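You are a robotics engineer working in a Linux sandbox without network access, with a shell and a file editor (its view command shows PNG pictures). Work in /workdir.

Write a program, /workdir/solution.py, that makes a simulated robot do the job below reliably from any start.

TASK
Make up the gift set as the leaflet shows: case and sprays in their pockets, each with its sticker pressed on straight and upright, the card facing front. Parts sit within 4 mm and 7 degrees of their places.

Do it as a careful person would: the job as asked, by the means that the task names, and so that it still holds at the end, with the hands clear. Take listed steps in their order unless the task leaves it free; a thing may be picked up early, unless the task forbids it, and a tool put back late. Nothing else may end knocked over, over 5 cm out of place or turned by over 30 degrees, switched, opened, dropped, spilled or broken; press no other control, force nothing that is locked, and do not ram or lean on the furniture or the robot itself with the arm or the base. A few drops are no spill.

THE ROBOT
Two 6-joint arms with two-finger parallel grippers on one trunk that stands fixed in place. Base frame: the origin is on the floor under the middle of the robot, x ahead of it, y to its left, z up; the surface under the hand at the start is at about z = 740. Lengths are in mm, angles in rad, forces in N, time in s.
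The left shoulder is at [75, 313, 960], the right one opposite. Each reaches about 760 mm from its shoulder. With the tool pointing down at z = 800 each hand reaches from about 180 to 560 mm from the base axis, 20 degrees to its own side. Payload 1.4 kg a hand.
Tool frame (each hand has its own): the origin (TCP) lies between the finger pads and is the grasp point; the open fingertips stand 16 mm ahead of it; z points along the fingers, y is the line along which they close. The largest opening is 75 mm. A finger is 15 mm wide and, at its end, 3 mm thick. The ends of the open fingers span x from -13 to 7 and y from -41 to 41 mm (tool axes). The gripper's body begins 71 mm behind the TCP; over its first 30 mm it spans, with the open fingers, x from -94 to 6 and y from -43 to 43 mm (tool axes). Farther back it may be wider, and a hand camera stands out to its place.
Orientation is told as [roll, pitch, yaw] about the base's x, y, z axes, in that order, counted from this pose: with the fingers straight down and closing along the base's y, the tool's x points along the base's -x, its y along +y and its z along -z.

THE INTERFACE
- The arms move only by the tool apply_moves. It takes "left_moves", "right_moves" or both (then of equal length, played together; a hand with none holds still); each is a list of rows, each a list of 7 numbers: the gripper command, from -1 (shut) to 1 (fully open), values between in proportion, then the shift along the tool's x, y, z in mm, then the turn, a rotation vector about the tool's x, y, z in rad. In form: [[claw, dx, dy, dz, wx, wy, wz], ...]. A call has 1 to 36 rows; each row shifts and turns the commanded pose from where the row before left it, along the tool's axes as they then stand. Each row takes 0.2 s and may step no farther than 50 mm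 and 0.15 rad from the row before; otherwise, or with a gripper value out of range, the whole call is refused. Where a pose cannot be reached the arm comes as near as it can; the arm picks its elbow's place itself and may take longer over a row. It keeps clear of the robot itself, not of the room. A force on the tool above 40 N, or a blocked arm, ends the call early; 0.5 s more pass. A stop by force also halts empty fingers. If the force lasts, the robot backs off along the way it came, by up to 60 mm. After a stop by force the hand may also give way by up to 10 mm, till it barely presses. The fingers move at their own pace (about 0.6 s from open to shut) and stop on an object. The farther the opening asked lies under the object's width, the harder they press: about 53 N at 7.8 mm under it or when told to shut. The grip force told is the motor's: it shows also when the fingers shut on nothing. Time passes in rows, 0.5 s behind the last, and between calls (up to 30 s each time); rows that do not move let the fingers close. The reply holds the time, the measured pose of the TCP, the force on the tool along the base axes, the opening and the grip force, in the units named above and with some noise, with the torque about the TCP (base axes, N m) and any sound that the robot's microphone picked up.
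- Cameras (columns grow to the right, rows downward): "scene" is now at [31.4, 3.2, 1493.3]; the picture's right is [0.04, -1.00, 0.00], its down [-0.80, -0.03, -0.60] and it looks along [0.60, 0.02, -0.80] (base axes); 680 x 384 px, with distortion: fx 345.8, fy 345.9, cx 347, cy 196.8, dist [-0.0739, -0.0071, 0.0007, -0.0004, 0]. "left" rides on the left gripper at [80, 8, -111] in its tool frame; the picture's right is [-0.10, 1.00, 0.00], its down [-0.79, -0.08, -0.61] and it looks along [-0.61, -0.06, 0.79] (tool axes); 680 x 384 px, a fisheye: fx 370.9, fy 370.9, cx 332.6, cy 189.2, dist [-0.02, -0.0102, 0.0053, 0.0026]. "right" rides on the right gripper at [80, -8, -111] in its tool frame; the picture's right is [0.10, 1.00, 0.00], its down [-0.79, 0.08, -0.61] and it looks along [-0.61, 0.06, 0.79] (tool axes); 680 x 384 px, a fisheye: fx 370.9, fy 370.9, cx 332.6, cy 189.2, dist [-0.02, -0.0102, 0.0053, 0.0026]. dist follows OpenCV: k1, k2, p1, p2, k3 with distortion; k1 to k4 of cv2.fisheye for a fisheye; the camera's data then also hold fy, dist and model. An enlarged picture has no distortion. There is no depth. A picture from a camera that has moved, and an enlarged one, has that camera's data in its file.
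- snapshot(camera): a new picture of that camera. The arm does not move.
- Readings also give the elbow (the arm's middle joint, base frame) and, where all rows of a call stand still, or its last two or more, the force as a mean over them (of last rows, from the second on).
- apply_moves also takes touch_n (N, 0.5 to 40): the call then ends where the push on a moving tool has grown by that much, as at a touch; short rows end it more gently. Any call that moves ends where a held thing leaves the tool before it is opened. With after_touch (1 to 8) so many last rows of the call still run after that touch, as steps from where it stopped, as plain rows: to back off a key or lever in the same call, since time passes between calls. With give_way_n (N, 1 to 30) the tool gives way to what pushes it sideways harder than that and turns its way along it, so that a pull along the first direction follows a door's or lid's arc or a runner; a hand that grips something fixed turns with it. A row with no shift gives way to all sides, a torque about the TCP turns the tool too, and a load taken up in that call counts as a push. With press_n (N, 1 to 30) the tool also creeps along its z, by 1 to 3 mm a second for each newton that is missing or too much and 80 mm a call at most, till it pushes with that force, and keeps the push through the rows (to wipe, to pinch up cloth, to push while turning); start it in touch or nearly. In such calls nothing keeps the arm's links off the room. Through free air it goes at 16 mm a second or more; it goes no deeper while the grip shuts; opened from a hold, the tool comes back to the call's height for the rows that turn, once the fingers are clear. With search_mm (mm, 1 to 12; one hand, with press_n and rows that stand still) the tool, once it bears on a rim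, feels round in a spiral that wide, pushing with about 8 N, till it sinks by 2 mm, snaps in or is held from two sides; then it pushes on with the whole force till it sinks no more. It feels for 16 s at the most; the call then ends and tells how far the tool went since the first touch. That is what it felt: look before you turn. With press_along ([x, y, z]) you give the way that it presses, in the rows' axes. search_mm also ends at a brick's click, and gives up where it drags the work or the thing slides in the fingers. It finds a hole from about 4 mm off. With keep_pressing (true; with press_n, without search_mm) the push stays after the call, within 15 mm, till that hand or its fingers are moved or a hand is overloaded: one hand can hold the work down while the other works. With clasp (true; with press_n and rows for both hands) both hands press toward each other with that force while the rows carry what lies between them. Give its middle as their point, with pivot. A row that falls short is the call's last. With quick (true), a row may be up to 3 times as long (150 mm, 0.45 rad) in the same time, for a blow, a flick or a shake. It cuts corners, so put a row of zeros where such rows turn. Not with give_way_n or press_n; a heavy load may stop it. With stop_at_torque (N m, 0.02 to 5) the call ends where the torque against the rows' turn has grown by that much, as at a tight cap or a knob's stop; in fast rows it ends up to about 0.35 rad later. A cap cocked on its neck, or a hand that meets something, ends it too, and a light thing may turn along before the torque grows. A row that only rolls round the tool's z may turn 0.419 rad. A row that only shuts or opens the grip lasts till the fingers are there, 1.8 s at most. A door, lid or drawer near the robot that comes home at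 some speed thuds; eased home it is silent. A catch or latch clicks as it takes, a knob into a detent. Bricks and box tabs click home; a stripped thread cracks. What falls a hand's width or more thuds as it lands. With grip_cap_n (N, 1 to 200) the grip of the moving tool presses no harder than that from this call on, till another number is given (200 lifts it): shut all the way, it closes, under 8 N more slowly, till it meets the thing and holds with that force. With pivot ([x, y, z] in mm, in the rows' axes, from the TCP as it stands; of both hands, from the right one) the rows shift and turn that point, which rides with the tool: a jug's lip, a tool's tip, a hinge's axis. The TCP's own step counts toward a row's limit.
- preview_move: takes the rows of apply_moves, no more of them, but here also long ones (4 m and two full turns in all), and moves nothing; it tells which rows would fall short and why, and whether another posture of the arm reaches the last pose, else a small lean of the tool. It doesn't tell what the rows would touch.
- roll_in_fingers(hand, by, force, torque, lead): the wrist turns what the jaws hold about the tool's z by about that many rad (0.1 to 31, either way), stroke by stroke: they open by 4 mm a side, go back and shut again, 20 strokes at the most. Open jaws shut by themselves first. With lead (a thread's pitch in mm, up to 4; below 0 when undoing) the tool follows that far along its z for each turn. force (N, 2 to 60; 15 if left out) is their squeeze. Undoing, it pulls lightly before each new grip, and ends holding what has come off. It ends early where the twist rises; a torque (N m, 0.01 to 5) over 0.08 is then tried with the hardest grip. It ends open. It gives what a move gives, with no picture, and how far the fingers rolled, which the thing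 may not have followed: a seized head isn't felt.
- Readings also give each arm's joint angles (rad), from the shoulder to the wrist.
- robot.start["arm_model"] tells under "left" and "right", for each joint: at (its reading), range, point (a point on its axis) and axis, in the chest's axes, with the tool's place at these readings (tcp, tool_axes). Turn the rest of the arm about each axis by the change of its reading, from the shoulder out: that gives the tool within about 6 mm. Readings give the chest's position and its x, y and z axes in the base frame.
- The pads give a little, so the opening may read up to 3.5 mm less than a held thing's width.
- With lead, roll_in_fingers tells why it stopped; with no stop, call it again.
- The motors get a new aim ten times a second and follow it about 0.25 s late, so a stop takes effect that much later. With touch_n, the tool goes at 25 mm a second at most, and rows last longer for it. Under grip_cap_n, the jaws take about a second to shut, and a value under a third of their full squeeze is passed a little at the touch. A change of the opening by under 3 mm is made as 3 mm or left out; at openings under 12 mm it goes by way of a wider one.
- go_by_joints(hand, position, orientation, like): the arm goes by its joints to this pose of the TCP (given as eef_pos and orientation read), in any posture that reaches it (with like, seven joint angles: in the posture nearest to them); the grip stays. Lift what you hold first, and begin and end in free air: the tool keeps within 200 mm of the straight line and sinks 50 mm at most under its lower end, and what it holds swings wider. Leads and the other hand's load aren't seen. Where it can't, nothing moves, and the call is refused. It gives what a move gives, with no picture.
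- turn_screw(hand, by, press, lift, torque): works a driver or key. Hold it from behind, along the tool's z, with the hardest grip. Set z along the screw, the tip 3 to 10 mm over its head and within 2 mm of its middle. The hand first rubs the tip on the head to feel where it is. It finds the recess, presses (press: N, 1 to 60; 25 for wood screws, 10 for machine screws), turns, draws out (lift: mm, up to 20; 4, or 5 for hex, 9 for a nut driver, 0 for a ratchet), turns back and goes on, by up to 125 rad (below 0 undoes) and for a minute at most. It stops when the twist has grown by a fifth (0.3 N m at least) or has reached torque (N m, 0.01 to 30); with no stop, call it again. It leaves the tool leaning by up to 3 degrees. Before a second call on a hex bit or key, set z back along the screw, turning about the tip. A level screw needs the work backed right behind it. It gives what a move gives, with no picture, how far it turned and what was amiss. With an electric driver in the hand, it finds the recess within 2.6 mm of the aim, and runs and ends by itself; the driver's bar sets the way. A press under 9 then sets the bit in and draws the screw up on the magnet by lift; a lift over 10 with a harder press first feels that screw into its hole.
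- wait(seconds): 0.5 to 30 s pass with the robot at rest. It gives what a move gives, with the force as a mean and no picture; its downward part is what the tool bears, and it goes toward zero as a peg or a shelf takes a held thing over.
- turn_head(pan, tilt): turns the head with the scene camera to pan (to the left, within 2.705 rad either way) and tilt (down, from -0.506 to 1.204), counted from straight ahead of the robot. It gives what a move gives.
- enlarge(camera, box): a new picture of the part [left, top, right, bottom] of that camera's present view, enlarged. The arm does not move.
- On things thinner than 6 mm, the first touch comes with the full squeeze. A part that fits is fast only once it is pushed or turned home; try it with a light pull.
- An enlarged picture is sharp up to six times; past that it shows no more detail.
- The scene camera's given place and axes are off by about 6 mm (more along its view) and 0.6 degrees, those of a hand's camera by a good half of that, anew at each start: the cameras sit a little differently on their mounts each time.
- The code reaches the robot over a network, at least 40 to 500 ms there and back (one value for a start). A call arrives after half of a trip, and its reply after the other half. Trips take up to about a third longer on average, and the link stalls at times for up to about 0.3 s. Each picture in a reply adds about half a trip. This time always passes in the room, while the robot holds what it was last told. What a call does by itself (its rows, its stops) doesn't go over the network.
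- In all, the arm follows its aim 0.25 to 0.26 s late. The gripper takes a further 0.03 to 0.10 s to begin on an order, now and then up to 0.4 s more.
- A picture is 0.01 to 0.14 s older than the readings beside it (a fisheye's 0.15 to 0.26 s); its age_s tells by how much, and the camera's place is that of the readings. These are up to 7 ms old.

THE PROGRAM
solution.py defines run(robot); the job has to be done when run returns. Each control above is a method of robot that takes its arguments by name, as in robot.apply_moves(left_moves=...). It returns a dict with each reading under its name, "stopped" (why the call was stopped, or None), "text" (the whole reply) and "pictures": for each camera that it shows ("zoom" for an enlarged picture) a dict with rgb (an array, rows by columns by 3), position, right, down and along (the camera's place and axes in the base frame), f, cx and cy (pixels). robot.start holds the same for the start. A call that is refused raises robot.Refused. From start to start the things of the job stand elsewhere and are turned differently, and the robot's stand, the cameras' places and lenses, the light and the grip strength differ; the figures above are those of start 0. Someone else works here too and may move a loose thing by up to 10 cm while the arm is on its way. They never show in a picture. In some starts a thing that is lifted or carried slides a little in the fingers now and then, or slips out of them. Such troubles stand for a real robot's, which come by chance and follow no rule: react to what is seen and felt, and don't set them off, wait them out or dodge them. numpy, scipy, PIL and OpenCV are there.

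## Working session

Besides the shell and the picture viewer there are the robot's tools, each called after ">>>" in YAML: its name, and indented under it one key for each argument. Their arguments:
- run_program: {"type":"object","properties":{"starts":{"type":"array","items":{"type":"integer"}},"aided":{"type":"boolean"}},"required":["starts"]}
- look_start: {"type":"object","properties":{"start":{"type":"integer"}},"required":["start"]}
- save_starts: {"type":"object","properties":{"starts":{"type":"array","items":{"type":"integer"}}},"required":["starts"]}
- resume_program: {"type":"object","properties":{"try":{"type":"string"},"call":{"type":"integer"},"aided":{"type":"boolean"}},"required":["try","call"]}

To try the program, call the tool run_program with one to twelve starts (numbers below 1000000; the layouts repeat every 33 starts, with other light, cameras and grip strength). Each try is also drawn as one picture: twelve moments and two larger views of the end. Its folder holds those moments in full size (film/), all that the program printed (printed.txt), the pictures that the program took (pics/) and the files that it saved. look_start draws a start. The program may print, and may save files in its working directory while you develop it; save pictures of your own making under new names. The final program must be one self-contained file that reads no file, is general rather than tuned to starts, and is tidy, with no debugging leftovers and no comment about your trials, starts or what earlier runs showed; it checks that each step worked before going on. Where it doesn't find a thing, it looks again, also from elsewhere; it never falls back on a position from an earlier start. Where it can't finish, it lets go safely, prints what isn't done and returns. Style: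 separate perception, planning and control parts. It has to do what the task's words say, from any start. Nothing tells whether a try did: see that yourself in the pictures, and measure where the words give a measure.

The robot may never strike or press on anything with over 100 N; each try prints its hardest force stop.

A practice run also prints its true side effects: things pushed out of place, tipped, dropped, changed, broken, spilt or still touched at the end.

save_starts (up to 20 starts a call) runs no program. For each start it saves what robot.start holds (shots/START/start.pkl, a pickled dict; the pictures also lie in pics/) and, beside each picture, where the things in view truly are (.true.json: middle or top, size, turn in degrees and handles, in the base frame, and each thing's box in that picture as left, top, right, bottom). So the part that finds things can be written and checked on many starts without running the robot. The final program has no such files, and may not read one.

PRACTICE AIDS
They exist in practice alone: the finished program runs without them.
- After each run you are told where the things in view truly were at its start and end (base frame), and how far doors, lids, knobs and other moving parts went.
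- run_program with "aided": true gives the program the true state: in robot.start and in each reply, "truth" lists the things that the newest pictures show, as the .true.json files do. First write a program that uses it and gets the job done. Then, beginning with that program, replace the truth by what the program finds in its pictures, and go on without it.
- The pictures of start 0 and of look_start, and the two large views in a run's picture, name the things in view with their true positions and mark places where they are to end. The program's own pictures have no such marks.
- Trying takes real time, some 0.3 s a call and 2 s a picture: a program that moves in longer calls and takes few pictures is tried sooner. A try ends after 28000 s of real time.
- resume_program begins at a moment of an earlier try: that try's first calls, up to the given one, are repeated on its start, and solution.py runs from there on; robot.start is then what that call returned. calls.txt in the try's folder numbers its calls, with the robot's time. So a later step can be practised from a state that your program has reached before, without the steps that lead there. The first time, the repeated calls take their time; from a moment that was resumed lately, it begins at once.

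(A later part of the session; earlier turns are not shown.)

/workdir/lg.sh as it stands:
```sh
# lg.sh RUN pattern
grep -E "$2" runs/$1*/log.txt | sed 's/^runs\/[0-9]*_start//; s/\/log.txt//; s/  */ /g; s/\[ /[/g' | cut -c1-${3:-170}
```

```bash
cd /workdir && diff -ru src_096 src | head -700
```

```text
diff -ru src_096/60_plan.py src/60_plan.py
--- src_096/60_plan.py	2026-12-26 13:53:29.500128072 +0000
+++ src/60_plan.py	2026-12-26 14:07:39.488847199 +0000
@@ -24,9 +24,11 @@
         yield within_reach(arm, scene.box @ hand_pose([x, y * arm.sign, z], yaw * arm.sign, pitch))
 
 
-def watching_pose(scene, y):
-    """A pose from which the right hand's camera sees the box from the side, clear of a hand at work at that y."""
-    return scene.box @ hand_pose([-45, min(y, 0) - 215, 130], 85, 45)
+def watching_pose(scene, arm, aside):
+    """A pose from which a hand's camera sees the box from its own side, clear of work so far to that side."""
+    position = [-45, (215 + max(aside, 0)) * arm.sign, 130]
+    square, oblique = (scene.box @ hand_pose(position, -yaw * arm.sign, 45) for yaw in (85, 70))
+    return square if strain(arm, [square]) < 1.2 else oblique
 
 
 def fill(bodies):
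@@ -92,12 +94,12 @@
         return least
 
 
-def strain(arm, poses):
+def strain(arm, poses, least_leeway=0.05):
     """A cost for being stretched or near a joint's stop at the worst of some poses."""
     worst = 0.0
     for pose in poses:
         joints = arm.calibration.reach(pose)
-        if joints is None or arm.chain.leeway(joints) < 0.05:
+        if joints is None or arm.chain.leeway(joints) < least_leeway:
             return np.inf
         worst = max(worst, 3 * ramp(joints[2], 1.0, 0.4) ** 2 + 2 * ramp(arm.chain.leeway(joints), 0.2, 0.05))
     return worst
@@ -129,8 +131,9 @@
 # Planning: how to grip a part, and where to take it
 # ---------------------------------------------------------------------------
 
-Transfer = namedtuple("Transfer", "grasp opening goal")
-Transfer.__doc__ = """The tool's pose in the part's frame, the fingers' opening, and the pose to put the part in."""
+Transfer = namedtuple("Transfer", "cost arm grasp opening goal")
+Transfer.__doc__ = """A way to move a part: what it costs to pick it up, the arm, the tool's pose in the part's frame,
+the fingers' opening, and the pose to put the part in."""
 
 HOVER = make_pose([20, 0, -85])
 CLOSE_BY = make_pose([10, 0, -45])
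@@ -154,59 +157,79 @@
     return make_pose(held[:3, 3] * [1, 0, 1], turn @ held[:3, :3])
 
 
-def grasp_cost(arm, obstacles, tool, opening):
-    """What it costs to come to a tool pose with the fingers open, or to leave it."""
-    way = [tool, tool @ CLOSE_BY, tool @ HOVER]
-    room = obstacles.clearance(hand_points(opening), way)
-    if room < 0.5:
-        return np.inf
-    return strain(arm, [tool, way[2], shifted(tool, [0, 0, 45])]) + 2 * ramp(room, 6, 0.5)
-
-
-def resting_places(scene, part, obstacles):
-    """Free places to put a part down on, nearest first, and least turned from its pocket first."""
-    here = scene.places[part.name][:3, 3]
-    spots = [here] + [transform(scene.box, [x, y, 0]) for x in (-10, -35, -60, -180) for y in range(200, 341, 35)]
-    spots.sort(key=lambda spot: norm(spot[:2] - here[:2]) + 100 * (scene.ground(spot) != MAT_Z))
-    points = part_points(part)
-    for yaw in (0, 30, -30, 60, -60, 75, -75, 90, -90):
-        for spot in spots:
-            pose = flat_pose([*spot[:2], scene.ground(spot) + part.size[2] / 2], yaw_of(scene.box) + rad(yaw))
-            grounds = {scene.ground(corner) for corner in transform(pose, cuboid(*part_blocks(part)[0]) * 0.8)}
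-            if len(grounds) == 1 and BOX_Z not in grounds and obstacles.clearance(points[points[:, 2] > 0], [pose]) > 6:
-                yield pose
+class TransferPlanner:
+    """Plans how a part gets from where it lies into its pocket."""
 
+    def __init__(self, scene, part):
+        self.scene, self.part = scene, part
+        self.obstacles = Obstacles(scene, part)
+        self.place, self.pocket = scene.places[part.name], scene.pocket(part)
+        self.has_rolled = self.place[2, 2] < 0.5
+        self.narrow, self.wide = part.size[1] + 12, min(part.size[1] + 22, FULL_OPENING)
+
+    def plan(self, arms):
+        """The best way to take the part to its pocket, or else to a place from which it can be gripped for that."""
+        placer, fitting = self.choose_hand(arms)
+        picks = self.picks(placer)
+        transfer = (self.direct(picks) or self.indirect(picks, placer, fitting)
+                    or self.indirect(self.picks(placer.partner), placer, fitting))
+        if transfer is None:
+            raise Trouble(f"the {self.part.name} lies where it cannot be gripped")
+        return transfer
+
+    def tool_cost(self, arm, tool, opening):
+        """What it costs to come to a tool pose with the fingers open, or to leave it."""
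+        way = [tool, tool @ CLOSE_BY, tool @ HOVER]
+        room = self.obstacles.clearance(hand_points(opening), way)
+        if room < 0.5:
+            return np.inf
+        return strain(arm, [tool, way[2], shifted(tool, [0, 0, 45])]) + 2 * ramp(room, 6, 0.5)
 
-def plan_transfer(arm, scene, part):
-    """The best way to take a part to its pocket, or else to a place from which it can be gripped for that.
-    A spray that has rolled over is set down there on an edge, from which it tips onto its next side."""
-    obstacles = Obstacles(scene, part)
-    narrow = part.size[1] + 12
-    openings = {min(part.size[1] + 22, FULL_OPENING): 0.0, narrow: 0.7}
-    pocket = scene.pocket(part)
-    has_rolled = scene.places[part.name][2, 2] < 0.5
-
-    def pick_cost(pose, grasp):
-        return min((grasp_cost(arm, obstacles, pose @ grasp, opening) + cost, opening)
-                   for opening, cost in openings.items())
-
-    picks, fitting = [], []
-    for grasp, cost in grasps(part):
-        placing = grasp_cost(arm, obstacles, pocket @ grasp, narrow)
-        if np.isfinite(placing):
-            fitting.append(grasp)
-        if has_rolled:
-            grasp, placing = rolled(90) @ grasp, np.inf
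-        picking, opening = pick_cost(scene.places[part.name], grasp)
-        if np.isfinite(picking):
-            picks.append((cost + picking + placing, cost + picking, Transfer(grasp, opening, pocket)))
-    if any(np.isfinite(pick[0]) for pick in picks):
-        return min(picks, key=lambda pick: pick[0])[2]
-    picks = [pick[2] for pick in sorted(picks, key=lambda pick: pick[1])[:6]]
-    for place in resting_places(scene, part, obstacles) if picks else []:
-        if any(pick_cost(place, grasp)[0] < 2 for grasp in fitting[:3]):
-            goal = place @ ON_EDGE if has_rolled else place
-            for pick in picks:
-                if grasp_cost(arm, obstacles, goal @ pick.grasp, narrow) < 2 + has_rolled:
-                    return pick._replace(goal=goal)
-    raise Trouble(f"the {part.name} lies where it cannot be gripped")
+    def choose_hand(self, arms):
+        """The first arm that reaches the pocket well, and the grasps in which it does."""
+        for arm in arms:
+            fitting = [grasp for grasp, _ in grasps(self.part)
+                       if self.tool_cost(arm, self.pocket @ grasp, self.narrow) < 2.5]
+            if fitting:
+                return arm, fitting
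+        raise Trouble(f"no hand reaches the pocket of the {self.part.name}")
+
+    def picks(self, arm):
+        """The ways for an arm to pick the part up, cheapest first."""
+        picks = []
+        for grasp, cost in grasps(self.part):
+            grasp = rolled(90) @ grasp if self.has_rolled else grasp
+            picking, opening = min((self.tool_cost(arm, self.place @ grasp, opening) + extra, opening)
+                                   for opening, extra in [(self.wide, 0.0), (self.narrow, 0.7)])
+            if np.isfinite(picking):
+                picks.append(Transfer(cost + picking, arm, grasp, opening, self.pocket))
+        return sorted(picks, key=attrgetter("cost"))
+
+    def direct(self, picks):
+        """The best of the picks that also serve to put the part into its pocket."""
+        costs = [pick.cost + self.tool_cost(pick.arm, self.pocket @ pick.grasp, self.narrow) for pick in picks]
+        return picks[np.argmin(costs)] if np.isfinite(costs).any() and not self.has_rolled else None
+
+    def indirect(self, picks, placer, fitting):
+        """A transfer to a place at which the placing arm can take one of the fitting grasps.
+        A spray that has rolled over is set down there on an edge, from which it tips onto its next side."""
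+        for place in self.resting_places() if picks else []:
+            if any(self.tool_cost(placer, place @ grasp, self.narrow) < 0.6 for grasp in fitting[::2]):
+                goal = place @ ON_EDGE if self.has_rolled else place
+                for pick in picks[:6]:
+                    if self.tool_cost(pick.arm, goal @ pick.grasp, self.narrow) < 2 + self.has_rolled:
+                        return pick._replace(goal=goal)
+        return None
+
+    def resting_places(self):
+        """Free places to put the part down on, nearest first, and least turned from its pocket first."""
+        scene, here = self.scene, self.place[:3, 3]
+        offsets = [*product((-10, -35, -60), range(200, 341, 35)), *product([-180], range(-80, 341, 35))]
+        spots = [here] + [transform(scene.box, [x, y, 0]) for x, y in offsets]
+        spots.sort(key=lambda spot: norm(spot[:2] - here[:2]) + 100 * (scene.ground(spot) != MAT_Z))
+        points, corners = part_points(self.part), cuboid(*part_blocks(self.part)[0]) * 0.8
+        for yaw, spot in product(rad([0, 30, -30, 60, -60, 75, -75, 90, -90]), spots):
+            pose = flat_pose([*spot[:2], scene.ground(spot) + self.part.size[2] / 2], yaw_of(scene.box) + yaw)
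+            level = {scene.ground(corner) for corner in transform(pose, corners)} in ({MAT_Z}, {TABLE_Z})
+            if level and self.obstacles.clearance(points[points[:, 2] > 0], [pose]) > 6:
+                yield pose
diff -ru src_096/62_plan_sticker.py src/62_plan_sticker.py
--- src_096/62_plan_sticker.py	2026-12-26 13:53:29.500562380 +0000
+++ src/62_plan_sticker.py	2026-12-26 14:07:39.489942402 +0000
@@ -66,7 +66,7 @@
     Returns its lean and the tool's pose when they touch the origin."""
     tips = np.vstack([finger_sections(0, side)[0] for side in (-1, 1)])
     body = hand_points(0)[hand_points(0)[:, 2] < -10]
-    for lean in (0, 10, 20, 27, 34, 41):
+    for lean in (0, 10, 20, 27, 34, 41, 48, 55):
         for yaw, roll in [(90, 0), (75, 0), (75, 20), (90, 25), (50, 20), (25, 0)]:
             axes = hand_pose(np.zeros(3), -yaw * arm.sign, lean)[:3, :3] @ rotation(Z * rad(roll) * arm.sign)
             corners = tips @ axes.T
diff -ru src_096/64_plan_card.py src/64_plan_card.py
--- src_096/64_plan_card.py	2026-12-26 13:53:29.500951224 +0000
+++ src/64_plan_card.py	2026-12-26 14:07:39.492102473 +0000
@@ -60,22 +60,24 @@
     raise Trouble("there is no room to change the grip on the card")
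 
 
-def plan_slant(arm, scene, grasp):
+def plan_slant(arm, scene, grasp, least_leeway=-0.03):
     """The cost of taking the card into its slot in a grasp, and the slant that keeps the arm from being stretched."""
     def cost(slant):
         tools = [entering_card(scene, slant, height) @ grasp for height in (28, -SLOT_DEPTH)]
-        return (slant / 6) ** 2 + strain(arm, tools)
+        return (slant / 6) ** 2 + strain(arm, tools, least_leeway)
 
     return min((cost(slant), slant) for slant in range(9))
 
 
 def plan_regrip(arm, scene):
-    """The most upright grasp in which the card reaches its slot, and where to change to it."""
-    cost, lean = min((lean / 30 + plan_slant(arm, scene, shifted(card_grasp(lean, 45), X * 4))[0], lean)
-                     for lean in range(37, 56, 3))
-    if not np.isfinite(cost):
-        raise Trouble("the card's slot is out of reach")
-    return Regrip(plan_stopover(arm, scene, card_grasp(lean, 45)), card_grasp(lean, 45))
+    """The most upright grasp in which the card reaches its slot, and where to change to it.
+    A grasp nearer to the card's left edge keeps the wrist off its stop."""
+    for y, leeway in [(45, 0.09), (57, 0.07), (67, -0.03)]:
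+        cost, lean = min((lean / 30 + plan_slant(arm, scene, shifted(card_grasp(lean, y), X * 4), leeway)[0], lean)
+                         for lean in range(37, 56, 3))
+        if np.isfinite(cost):
+            return Regrip(plan_stopover(arm, scene, card_grasp(lean, y)), card_grasp(lean, y))
+    raise Trouble("the card's slot is out of reach")
 
 
 def plan_tilt(arm, card, reserve):
diff -ru src_096/70_job.py src/70_job.py
--- src_096/70_job.py	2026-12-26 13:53:29.500263456 +0000
+++ src/70_job.py	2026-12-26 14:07:39.494843753 +0000
@@ -66,13 +66,14 @@
         view = self.look(self.cameras[arm], self.scene.box_outline(), 10)
         return self.scene.sight_box(self.cameras[arm], view, *in_the_way)
 
-    def watch_from_side(self, y=0.0):
-        """Places the right hand so that its camera sees what the left one does over the box."""
-        if self.right.miss(watching_pose(self.scene, y), (5, 5, 5)) > 5:
-            self.travel(self.right, watching_pose(self.scene, y))
-            self.right.grip(FULL_OPENING)
-            self.sight_box(self.right)
-            self.sight_box(self.right)
+    def watch_from_side(self, arm, aside=0.0):
+        """Places a hand so that its camera sees what the other one does over the box."""
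+        pose = watching_pose(self.scene, arm, aside)
+        if arm.miss(pose, (5, 5, 5)) > 5:
+            self.travel(arm, pose)
+            arm.grip(FULL_OPENING)
+            self.sight_box(arm)
+            self.sight_box(arm)
 
     def look(self, camera, points, margin=15.0):
         """A picture in which the hands and the parts that are in the way are marked."""
@@ -84,9 +85,6 @@
                     view.hide(transform(arm.pose, body))
         return view
 
-    def side_view(self, points, margin=15.0):
-        return self.look(self.cameras[self.right], points, margin)
-
     def survey(self):
         """Clears the head's view and sets its camera right by the box."""
         for arm in self.cameras:
@@ -136,16 +134,19 @@
 # ---------------------------------------------------------------------------
 
 class PartStep:
-    """Puts a part into its pocket with the left hand."""
+    """Puts a part into its pocket: with the left hand, or with the right one where that does not reach."""
 
     def __init__(self, workplace, part):
         self.workplace, self.part = workplace, part
         self.scene, self.arm = workplace.scene, workplace.left
-        self.camera = workplace.cameras[self.arm]
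         self.aim = f"the {part.name} in its pocket"
         self.held = self.origin = None
 
     @property
+    def camera(self):
+        return self.workplace.cameras[self.arm]
+
+    @property
     def place(self):
         return self.scene.places[self.part.name]
 
@@ -156,7 +157,6 @@
                 self.workplace.search(partial(self.scene.search_part, self.part), self.part.name,
                                       [(0, 280), (0, 0), (0, 420), (-150, 200)])
             try:
-                self.workplace.watch_from_side(self.part.pocket)
                 if self.scene.is_seated(self.part) and self.is_right_way_round():
                     return
                 transfer = self.approach()
@@ -169,7 +169,9 @@
         raise trouble
 
     def is_right_way_round(self):
-        view = self.workplace.side_view(self.scene.outline(self.part))
+        right = self.workplace.right
+        self.workplace.watch_from_side(right, -self.part.pocket)
+        view = self.workplace.look(self.workplace.cameras[right], self.scene.outline(self.part))
         if self.part is CASE:
             self.scene.orient_case(view)
         else:
@@ -183,12 +185,24 @@
         if self.held is not None:
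             self.recover()
 
+    def place_partner(self, *poses):
+        """Has the other hand watch the work at some poses from its side, or rest if the work is over there."""
+        partner = self.arm.partner
+        aside = max(partner.sign * (inverse(self.scene.box) @ pose)[1, 3] for pose in poses)
+        if aside > BOX_SIZE[1] / 2 + 25:
+            self.workplace.rest(partner)
+        else:
+            self.workplace.watch_from_side(partner, aside)
+
+    def side_view(self, points):
+        return self.workplace.look(self.workplace.cameras[self.arm.partner], points)
+
     def refit(self):
         """Looks at the lying part again. Returns whether it is where it was thought to be."""
         before = self.place
         views = [self.camera.look(self.scene.outline(self.part), 12)]
         if self.scene.over_box(before):
-            views.append(self.workplace.side_view(self.scene.outline(self.part)))
+            views.append(self.side_view(self.scene.outline(self.part)))
         if not self.scene.accept(self.part, self.scene.fit_part(self.part, views, before)):
             area = before[:3, 3] + cuboid((-150, -150, 0), (150, 150, 0))
             if not self.scene.search_part(self.part, self.camera, area):
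@@ -199,7 +213,9 @@
     def approach(self):
         """Brings the open fingers around the part, following it if it is moved. Returns the plan."""
         for _ in range(4):
-            transfer = plan_transfer(self.arm, self.scene, self.part)
+            transfer = TransferPlanner(self.scene, self.part).plan([self.workplace.left, self.workplace.right])
+            self.arm = transfer.arm
+            self.place_partner(self.place, transfer.goal)
             self.workplace.travel(self.arm, self.place @ transfer.grasp @ HOVER)
             self.arm.grip(transfer.opening)
             if not self.refit():
@@ -234,9 +250,9 @@
         views = [self.camera.look(outline, 45 if with_box else 15)]
         if with_box:
             sighted = self.scene.sight_box(self.camera, views[0], outline)
-            if not (sighted or self.workplace.sight_box(self.workplace.right)):
+            if not (sighted or self.workplace.sight_box(self.arm.partner)):
                 raise Trouble("the gift box is no longer where it was")
-            views.append(self.workplace.side_view(outline))
+            views.append(self.side_view(outline))
         for shift, turn in [(3.0, 4.0), (10.0, 15.0)]:
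             freedom = freedom_of((shift, 0.5, shift), (0.3, turn, 0.3), self.arm.pose[:3, :3])
             fit = fit_outline(views, self.part.pieces, self.arm.pose @ squared(self.held), freedom)
@@ -255,6 +271,7 @@
         rim = self.part.depth if in_box else 0.0
         load = transform(self.held, part_points(self.part))
         self.workplace.travel(self.arm, self.tool_for(goal, rim + 28), self.part, load, 18.0)
+        self.place_partner(goal)
         for _ in range(4):
             self.look_at_load(in_box)
             self.arm.move(self.tool_for(goal, rim + 8), 8.0)
@@ -290,7 +307,8 @@
     def recover(self):
         """Takes a part that is still held back to where it came from, frees the hand and looks around."""
         with suppress(Trouble):
-            self.workplace.back_off(self.workplace.right, 50)
+            self.workplace.back_off(self.arm.partner, 50)
+            self.workplace.rest(self.arm.partner)
         if self.held is not None and self.is_gripped():
             load = transform(self.held, part_points(self.part))
             self.arm.move(shifted(self.arm.pose, [0, 0, 20]))
diff -ru src_096/78_card.py src/78_card.py
--- src_096/78_card.py	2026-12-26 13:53:29.501094481 +0000
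+++ src/78_card.py	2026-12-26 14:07:39.493018837 +0000
@@ -39,7 +39,7 @@
         self.workplace.survey()
         self.workplace.search(self.scene.search_card, "card", [(30, 290), (30, 200)])
         self.regrip = plan_regrip(self.arm, self.scene)
-        self.workplace.watch_from_side()
+        self.workplace.watch_from_side(self.arm.partner)
         self.approach()
         for push in (1.5, 1.8, 2.1, 2.5):
             self.draw_out(push)
```

>>> run_program:
  starts: [20131,20135,20136,20146]
  aided: true

```text
start 20131: the program ran to its end; ended at 1343 s after 788 calls; force stops 0; side effects: none; picture: runs/098_start20131/film.png
truly, at the start (base frame, mm): yellow mask case middle [490.0, 142.0, 759.0], turned -88.0 degrees; pink pocket spray middle [480.0, 334.0, 765.0], turned 9.0 degrees; blue pocket spray middle [496.0, 219.0, 765.0], turned -86.0 degrees; navy sticker middle [556.0, -310.0, 814.0], turned -90.0 degrees; green sticker middle [543.0, -370.0, 814.0], turned -90.0 degrees; orange sticker middle [543.0, -250.0, 814.0], turned -90.0 degrees; yellow greeting card middle [628.0, 240.0, 811.0], turned -90.0 degrees; pen pot middle [-15.0, 580.0, 799.0], turned 180.0 degrees; sticker peel block middle [572.0, -310.0, 781.0], turned -90.0 degrees; marker pen middle [-70.0, 710.0, 759.0], turned -172.0 degrees
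truly, at the end (base frame, mm): yellow mask case middle [582.0, 93.0, 759.0], turned -89.0 degrees; pink pocket spray middle [565.0, 323.0, 765.0], turned 3.0 degrees; blue pocket spray middle [638.0, 246.0, 765.0], turned -89.0 degrees; navy sticker middle [567.0, -373.0, 814.0], turned -95.0 degrees; green sticker middle [549.0, -432.0, 814.0], turned -95.0 degrees; orange sticker middle [560.0, -312.0, 814.0], turned -95.0 degrees; yellow greeting card middle [708.0, 212.0, 811.0], turned -96.0 degrees; pen pot middle [-15.0, 580.0, 799.0], turned 180.0 degrees; sticker peel block middle [583.0, -375.0, 781.0], turned -95.0 degrees
Gave up on 'the yellow case in its pocket': the yellow case lies where it cannot be gripped.
Gave up on 'the blue spray in its pocket': the blue spray lies where it cannot be gripped.
Gave up on 'the pink spray in its pocket': the pink spray is no longer where it was.
Gave up on 'the green sticker on the pink spray': the pink spray is not in its pocket.
Gave up on 'the navy sticker on the yellow case': the yellow case is not in its pocket.
Gave up on 'the orange sticker on the blue spray': the blue spray is not in its pocket.
Gave up on 'the card in its slot': the card's slot is out of reach.
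Not done: the yellow case in its pocket.
Not done: the blue spray in its pocket.
Not done: the pink spray in its pocket.
Not done: the green sticker on the pink spray.
Not done: the navy sticker on the yellow case.
Not done: the orange sticker on the blue spray.
Not done: the card in its slot.

start 20135: the program ran to its end; ended at 113 s after 83 calls; force stops 1, the hardest at 40 N; side effects: none; picture: runs/098_start20135/film.png
truly, at the start (base frame, mm): yellow mask case middle [490.0, 142.0, 759.0], turned -88.0 degrees; pink pocket spray middle [503.0, 337.0, 765.0], turned 28.0 degrees; blue pocket spray middle [496.0, 219.0, 765.0], turned -86.0 degrees; navy sticker middle [556.0, -310.0, 814.0], turned -90.0 degrees; green sticker middle [543.0, -370.0, 814.0], turned -90.0 degrees; orange sticker middle [543.0, -250.0, 814.0], turned -90.0 degrees; yellow greeting card middle [628.0, 240.0, 811.0], turned -90.0 degrees; gift box middle [500.0, -45.0, 760.0], turned -90.0 degrees; pen pot middle [-15.0, 580.0, 799.0], turned 180.0 degrees; gift set board middle [545.0, -45.0, 753.0], turned -90.0 degrees; sticker peel block middle [572.0, -310.0, 781.0], turned -90.0 degrees
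truly, at the end (base frame, mm): yellow mask case middle [490.0, 142.0, 759.0], turned -88.0 degrees; pink pocket spray middle [503.0, 337.0, 765.0], turned 28.0 degrees; blue pocket spray middle [496.0, 219.0, 765.0], turned -86.0 degrees; navy sticker middle [556.0, -362.0, 814.0], turned -89.0 degrees; green sticker middle [544.0, -422.0, 814.0], turned -89.0 degrees; orange sticker middle [542.0, -302.0, 814.0], turned -89.0 degrees; yellow greeting card middle [627.0, 240.0, 811.0], turned -90.0 degrees; pen pot middle [-15.0, 580.0, 799.0], turned 180.0 degrees; sticker peel block middle [572.0, -362.0, 781.0], turned -89.0 degrees
Stopped: the right arm was stopped: stopped in row 7 (right hand): the force on the tool passed its limit at 40 N (the readings are from after the stop); the commanded pose is now the measured one.
Not done: the yellow case in its pocket.
Not done: the blue spray in its pocket.
Not done: the pink spray in its pocket.
Not done: the green sticker on the pink spray.
Not done: the navy sticker on the yellow case.
Not done: the orange sticker on the blue spray.
Not done: the card in its slot.

start 20136: the program ran to its end; ended at 1741 s after 1216 calls; force stops 6, the hardest at 40 N; side effects: none; picture: runs/098_start20136/film.png
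truly, at the start (base frame, mm): yellow mask case middle [490.0, 142.0, 759.0], turned -88.0 degrees; pink pocket spray middle [499.0, 297.0, 765.0], turned -95.0 degrees; blue pocket spray middle [496.0, 219.0, 765.0], turned -86.0 degrees; navy sticker middle [556.0, -310.0, 814.0], turned -90.0 degrees; green sticker middle [543.0, -370.0, 814.0], turned -90.0 degrees; orange sticker middle [543.0, -250.0, 814.0], turned -90.0 degrees; yellow greeting card middle [628.0, 240.0, 811.0], turned -90.0 degrees; pen pot middle [-15.0, 580.0, 799.0], turned 180.0 degrees; sticker peel block middle [572.0, -310.0, 781.0], turned -90.0 degrees; marker pen middle [-70.0, 710.0, 759.0], turned -172.0 degrees
truly, at the end (base frame, mm): yellow mask case middle [666.0, 98.0, 759.0], turned -100.0 degrees; pink pocket spray middle [545.0, 307.0, 765.0], turned 44.0 degrees; blue pocket spray middle [432.0, 181.0, 765.0], turned -103.0 degrees; navy sticker middle [558.0, -356.0, 814.0], turned -91.0 degrees; green sticker middle [545.0, -416.0, 814.0], turned -91.0 degrees; orange sticker middle [546.0, -296.0, 814.0], turned -91.0 degrees; yellow greeting card middle [560.0, -45.0, 823.0], turned -91.0 degrees; pen pot middle [-15.0, 580.0, 799.0], turned 180.0 degrees; sticker peel block middle [574.0, -356.0, 781.0], turned -91.0 degrees; marker pen middle [-70.0, 710.0, 759.0], turned -172.0 degrees
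Gave up on 'the yellow case in its pocket': the yellow case lies where it cannot be gripped.
Gave up on 'the blue spray in its pocket': the blue spray is no longer where it was.
Gave up on 'the pink spray in its pocket': the pink spray is not seen in the fingers.
Gave up on 'the green sticker on the pink spray': the pink spray is not in its pocket.
Gave up on 'the navy sticker on the yellow case': the yellow case is not in its pocket.
Gave up on 'the orange sticker on the blue spray': the blue spray is not in its pocket.
Gave up on 'the card in its slot': the card does not go into its slot.
Stopped: the gift box was not found.
Not done: the yellow case in its pocket.
Not done: the blue spray in its pocket.
Not done: the pink spray in its pocket.
Not done: the green sticker on the pink spray.
Not done: the navy sticker on the yellow case.
Not done: the orange sticker on the blue spray.
Not done: the card in its slot.

start 20146: the program ran to its end; ended at 1542 s after 863 calls; force stops 0; side effects: none; picture: runs/098_start20146/film.png
truly, at the start (base frame, mm): yellow mask case middle [490.0, 142.0, 759.0], turned -88.0 degrees; pink pocket spray middle [499.0, 297.0, 765.0], turned -95.0 degrees; blue pocket spray middle [496.0, 219.0, 765.0], turned -86.0 degrees; navy sticker middle [556.0, -310.0, 814.0], turned -90.0 degrees; green sticker middle [543.0, -370.0, 814.0], turned -90.0 degrees; orange sticker middle [543.0, -250.0, 814.0], turned -90.0 degrees; yellow greeting card middle [628.0, 240.0, 811.0], turned -90.0 degrees; pen pot middle [-15.0, 580.0, 799.0], turned 180.0 degrees; sticker peel block middle [572.0, -310.0, 781.0], turned -90.0 degrees
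truly, at the end (base frame, mm): yellow mask case middle [507.0, 120.0, 759.0], turned -117.0 degrees; pink pocket spray middle [569.0, 341.0, 773.0], turned 77.0 degrees; blue pocket spray middle [574.0, 165.0, 765.0], turned -156.0 degrees; navy sticker middle [556.0, -358.0, 814.0], turned -89.0 degrees; green sticker middle [544.0, -418.0, 814.0], turned -89.0 degrees; orange sticker middle [542.0, -298.0, 814.0], turned -89.0 degrees; yellow greeting card middle [560.0, -47.0, 814.0], turned -90.0 degrees; pen pot middle [-15.0, 580.0, 799.0], turned 180.0 degrees; sticker peel block middle [572.0, -357.0, 781.0], turned -89.0 degrees
Gave up on 'the yellow case in its pocket': the yellow case lies where it cannot be gripped.
Gave up on 'the blue spray in its pocket': the blue spray lies where it cannot be gripped.
Gave up on 'the pink spray in its pocket': the pink spray is not seen in the fingers.
Gave up on 'the green sticker on the pink spray': the pink spray is not in its pocket.
Gave up on 'the navy sticker on the yellow case': the yellow case is not in its pocket.
Gave up on 'the orange sticker on the blue spray': the blue spray is not in its pocket.
Gave up on 'the card in its slot': the card is not seen in its slot.
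Not done: the yellow case in its pocket.
Not done: the blue spray in its pocket.
Not done: the pink spray in its pocket.
Not done: the green sticker on the pink spray.
Not done: the navy sticker on the yellow case.
Not done: the orange sticker on the blue spray.
Not done: the card in its slot.
```

```bash
cd /workdir && sh lg.sh 098 'DRAG|TROUBLE|FINAL' 200 | head -90
```

```text
20131:[45 71s] DRAG -50.0 [556.0, -310.0, 814.0] -90.0 [0.2 -1.3 1.1] [549.02 -184.49 804.79]
20131:[47 73s] DRAG -50.0 [556.0, -310.0, 814.0] -90.0 [5.9 5.1 -0.6] [549.18 -198.25 803.78]
20131:[49 76s] DRAG -50.0 [556.0, -310.0, 814.0] -90.0 [6.3 7. -1. ] [551.51 -201.19 802.93]
20131:[51 78s] DRAG -50.0 [556.0, -310.0, 814.0] -90.0 [2.1 6.7 -1.7] [553.29 -203.06 804.05]
20131:[53 82s] DRAG -51.0 [556.0, -311.0, 814.0] -90.0 [3.5 9.6 -1.8] [557.35 -205.16 803.98]
20131:[55 86s] DRAG -69.0 [556.0, -329.0, 814.0] -90.0 [-4.6 4.2 -0.7] [552.33 -223.24 799.17]
20131:[57 90s] DRAG -74.0 [556.0, -334.0, 814.0] -90.0 [4.5 9.5 -1.2] [558.27 -228.54 801.72]
20131:[59 94s] DRAG -91.0 [556.0, -351.0, 814.0] -89.0 [6.2 10.8 -1.9] [554.9 -246.04 799.98]
20131:[61 98s] DRAG -99.0 [556.0, -359.0, 814.0] -89.0 [3.8 9. -1.4] [552.68 -253.65 799.48]
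20131:[66 109s] DRAGGED (-99.0, {'name': 'navy sticker', 'centre': [556.0, -359.0, 814.0], 'size': [42.0, 72.0, 0.0], 'yaw': -89.0, 'tilt': 0, 'foot_top_z': [814.0, 815.0]})
20131:[179 268s] TROUBLE the fingers do not get around the yellow case
20131:[189 286s] TROUBLE the yellow case lies where it cannot be gripped
20131:[199 302s] TROUBLE the yellow case lies where it cannot be gripped
20131:[209 317s] TROUBLE the yellow case lies where it cannot be gripped
20131:[219 332s] TROUBLE the yellow case lies where it cannot be gripped
20131:[229 347s] TROUBLE the yellow case lies where it cannot be gripped
20131:[237 360s] TROUBLE the yellow case lies where it cannot be gripped
20131:[247 376s] TROUBLE the yellow case lies where it cannot be gripped
20131:[257 391s] TROUBLE the yellow case lies where it cannot be gripped
20131:[267 407s] TROUBLE the yellow case lies where it cannot be gripped
20131:[304 466s] TROUBLE the blue spray is not seen in the fingers
20131:[335 520s] TROUBLE the blue spray is not seen in the fingers
20131:[367 575s] TROUBLE the blue spray is not seen in the fingers
20131:[408 642s] TROUBLE the gift box is no longer where it was
20131:[448 717s] TROUBLE the left hand has no clear way
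20131:[480 773s] TROUBLE the left hand has no clear way
20131:[518 839s] TROUBLE the left hand has no clear way
20131:[531 865s] TROUBLE the blue spray lies where it cannot be gripped
20131:[541 881s] TROUBLE the blue spray lies where it cannot be gripped
20131:[549 894s] TROUBLE the blue spray lies where it cannot be gripped
20131:[568 928s] TROUBLE the pink spray is no longer where it was
20131:[588 969s] TROUBLE the pink spray is no longer where it was
20131:[592 980s] TROUBLE a pose is out of reach
20131:[607 1005s] TROUBLE the pink spray is no longer where it was
20131:[611 1016s] TROUBLE a pose is out of reach
20131:[626 1041s] TROUBLE the pink spray is no longer where it was
20131:[630 1053s] TROUBLE a pose is out of reach
20131:[645 1078s] TROUBLE the pink spray is no longer where it was
20131:[649 1090s] TROUBLE a pose is out of reach
20131:[664 1116s] TROUBLE the pink spray is no longer where it was
20131:[668 1127s] TROUBLE a pose is out of reach
20131:[683 1153s] TROUBLE the pink spray is no longer where it was
20131:[687 1164s] TROUBLE a pose is out of reach
20131:[702 1190s] TROUBLE the pink spray is no longer where it was
20131:[706 1202s] TROUBLE a pose is out of reach
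20131:[721 1226s] TROUBLE the pink spray is no longer where it was
20131:[725 1238s] TROUBLE a pose is out of reach
20131:[740 1264s] TROUBLE the pink spray is no longer where it was
20131:[744 1275s] TROUBLE a pose is out of reach
20131:[749 1281s] TROUBLE the pink spray is not in its pocket
20131:[751 1281s] TROUBLE the pink spray is not in its pocket
20131:[753 1281s] TROUBLE the pink spray is not in its pocket
20131:[755 1281s] TROUBLE the pink spray is not in its pocket
20131:[757 1281s] TROUBLE the yellow case is not in its pocket
20131:[759 1281s] TROUBLE the yellow case is not in its pocket
20131:[761 1281s] TROUBLE the yellow case is not in its pocket
20131:[763 1281s] TROUBLE the yellow case is not in its pocket
20131:[765 1281s] TROUBLE the blue spray is not in its pocket
20131:[767 1281s] TROUBLE the blue spray is not in its pocket
20131:[769 1281s] TROUBLE the blue spray is not in its pocket
20131:[771 1281s] TROUBLE the blue spray is not in its pocket
20131:[774 1281s] TROUBLE the card's slot is out of reach
20131:[778 1307s] TROUBLE the card's slot is out of reach
20131:[782 1319s] TROUBLE the card's slot is out of reach
20131:[786 1331s] TROUBLE the card's slot is out of reach
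20131:[788 1342s] FINAL mask [31 153 -15] y7 t0 | nav [65 -312 29] y1 t0 | blue [70 400 -12] y7 t0 | ora [73 -170 20] y1 t0 | pink [-17 297 -12] y99 t0 | gre [74 -455 20] y1 t0 | card [69 284 -3] y-0 
20135:[45 63s] DRAG -50.0 [556.0, -310.0, 814.0] -90.0 [1. 2.1 1.8] [562.11 -183.58 804.94]
20135:[47 65s] DRAG -50.0 [556.0, -310.0, 814.0] -90.0 [6.3 5.1 -1.2] [562.18 -198.06 803.37]
20135:[49 67s] DRAG -50.0 [556.0, -310.0, 814.0] -90.0 [5.7 6.3 -0.7] [564.98 -201.74 802.75]
20135:[51 69s] DRAG -50.0 [556.0, -310.0, 814.0] -90.0 [2.7 6.1 -0.8] [568.15 -203.74 802.66]
20135:[53 72s] DRAG -51.0 [556.0, -311.0, 814.0] -90.0 [1. 7.8 -2.1] [569.77 -205.86 802.54]
20135:[55 76s] DRAG -68.0 [556.0, -328.0, 814.0] -90.0 [7.5 10.3 -1.9] [568.53 -222.95 801.64]
20135:[57 79s] DRAG -81.0 [556.0, -341.0, 814.0] -90.0 [5.1 7.8 -0.7] [571.56 -235.91 800.42]
20135:[59 83s] DRAG -94.0 [556.0, -354.0, 814.0] -89.0 [-1.2 5.5 -0.9] [564.52 -249.64 800.62]
20135:[61 86s] DRAG -94.0 [556.0, -354.0, 814.0] -89.0 [0.6 8.3 -2.1] [569.69 -250.52 800.4 ]
20135:[63 89s] DRAG -102.0 [556.0, -362.0, 814.0] -89.0 [2.2 9. -1. ] [566.69 -258.1 799.16]
20135:[68 100s] DRAGGED (-102.0, {'name': 'navy sticker', 'centre': [556.0, -362.0, 814.0], 'size': [42.0, 72.0, 0.0], 'yaw': -89.0, 'tilt': 0, 'foot_top_z': [814.0, 815.0]})
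20135:[83 113s] TROUBLE the right arm was stopped: stopped in row 7 (right hand): the force on the tool passed its limit at 40 N (the readings are from after the stop); the commanded pose is now the m
20135:[83 113s] FINAL mask [2 187 -15] y2 t0 | nav [68 -317 29] y1 t0 | blue [7 353 -12] y4 t0 | ora [75 -175 20] y1 t0 | pink [8 296 -12] y118 t0 | gre [77 -459 20] y1 t0 | card [64 285 -3] y0 t3
20136:[45 56s] DRAG -50.0 [556.0, -310.0, 814.0] -90.0 [-9.2 -6.3 0.9] [572.91 -178.79 802.02]
20136:[47 57s] DRAG -50.0 [556.0, -310.0, 814.0] -90.0 [7.1 5.4 -0.9] [574.36 -193.23 803.46]
20136:[49 59s] DRAG -50.0 [556.0, -310.0, 814.0] -90.0 [7.2 7. -1.4] [576.96 -194.89 802.52]
20136:[51 61s] DRAG -50.0 [556.0, -310.0, 814.0] -90.0 [4. 7.4 -0.9] [579.6 -196.32 804.3 ]
20136:[53 63s] DRAG -50.0 [556.0, -310.0, 814.0] -90.0 [4. 9.4 -0.6] [583.25 -198.31 804.16]
20136:[55 67s] DRAG -67.0 [556.0, -327.0, 814.0] -90.0 [4.7 8.2 -0.2] [579.99 -214.67 802.53]
20136:[57 70s] DRAG -84.0 [556.0, -344.0, 814.0] -89.0 [3.6 7.5 -0.9] [581.42 -231.57 802.89]
20136:[59 73s] DRAG -97.0 [556.0, -357.0, 814.0] -89.0 [5.4 8.7 -1.1] [584.09 -244.27 803.3 ]
20136:[61 76s] DRAG -98.0 [556.0, -358.0, 814.0] -89.0 [9. 9.6 -2.2] [579.52 -245.63 801.88]
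20136:[66 85s] DRAGGED (-98.0, {'name': 'navy sticker', 'centre': [556.0, -358.0, 814.0], 'size': [42.0, 72.0, 0.0], 'yaw': -89.0, 'tilt': 0, 'foot_top_z': [814.0, 815.0]})
20136:[140 164s] TROUBLE the yellow case is not seen in the fingers
```

View /workdir/runs/098_start20146/film.png

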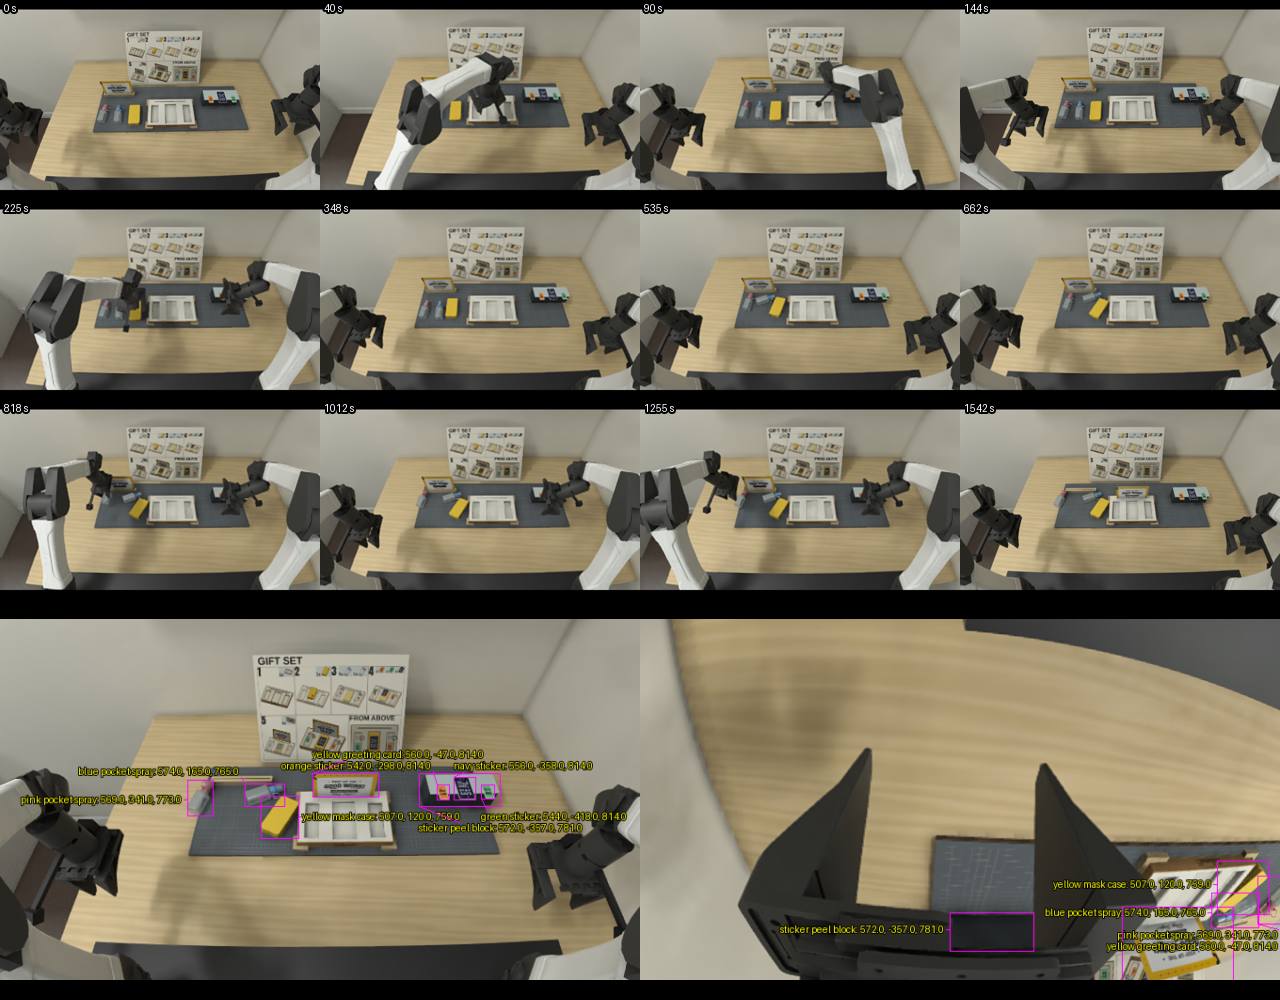

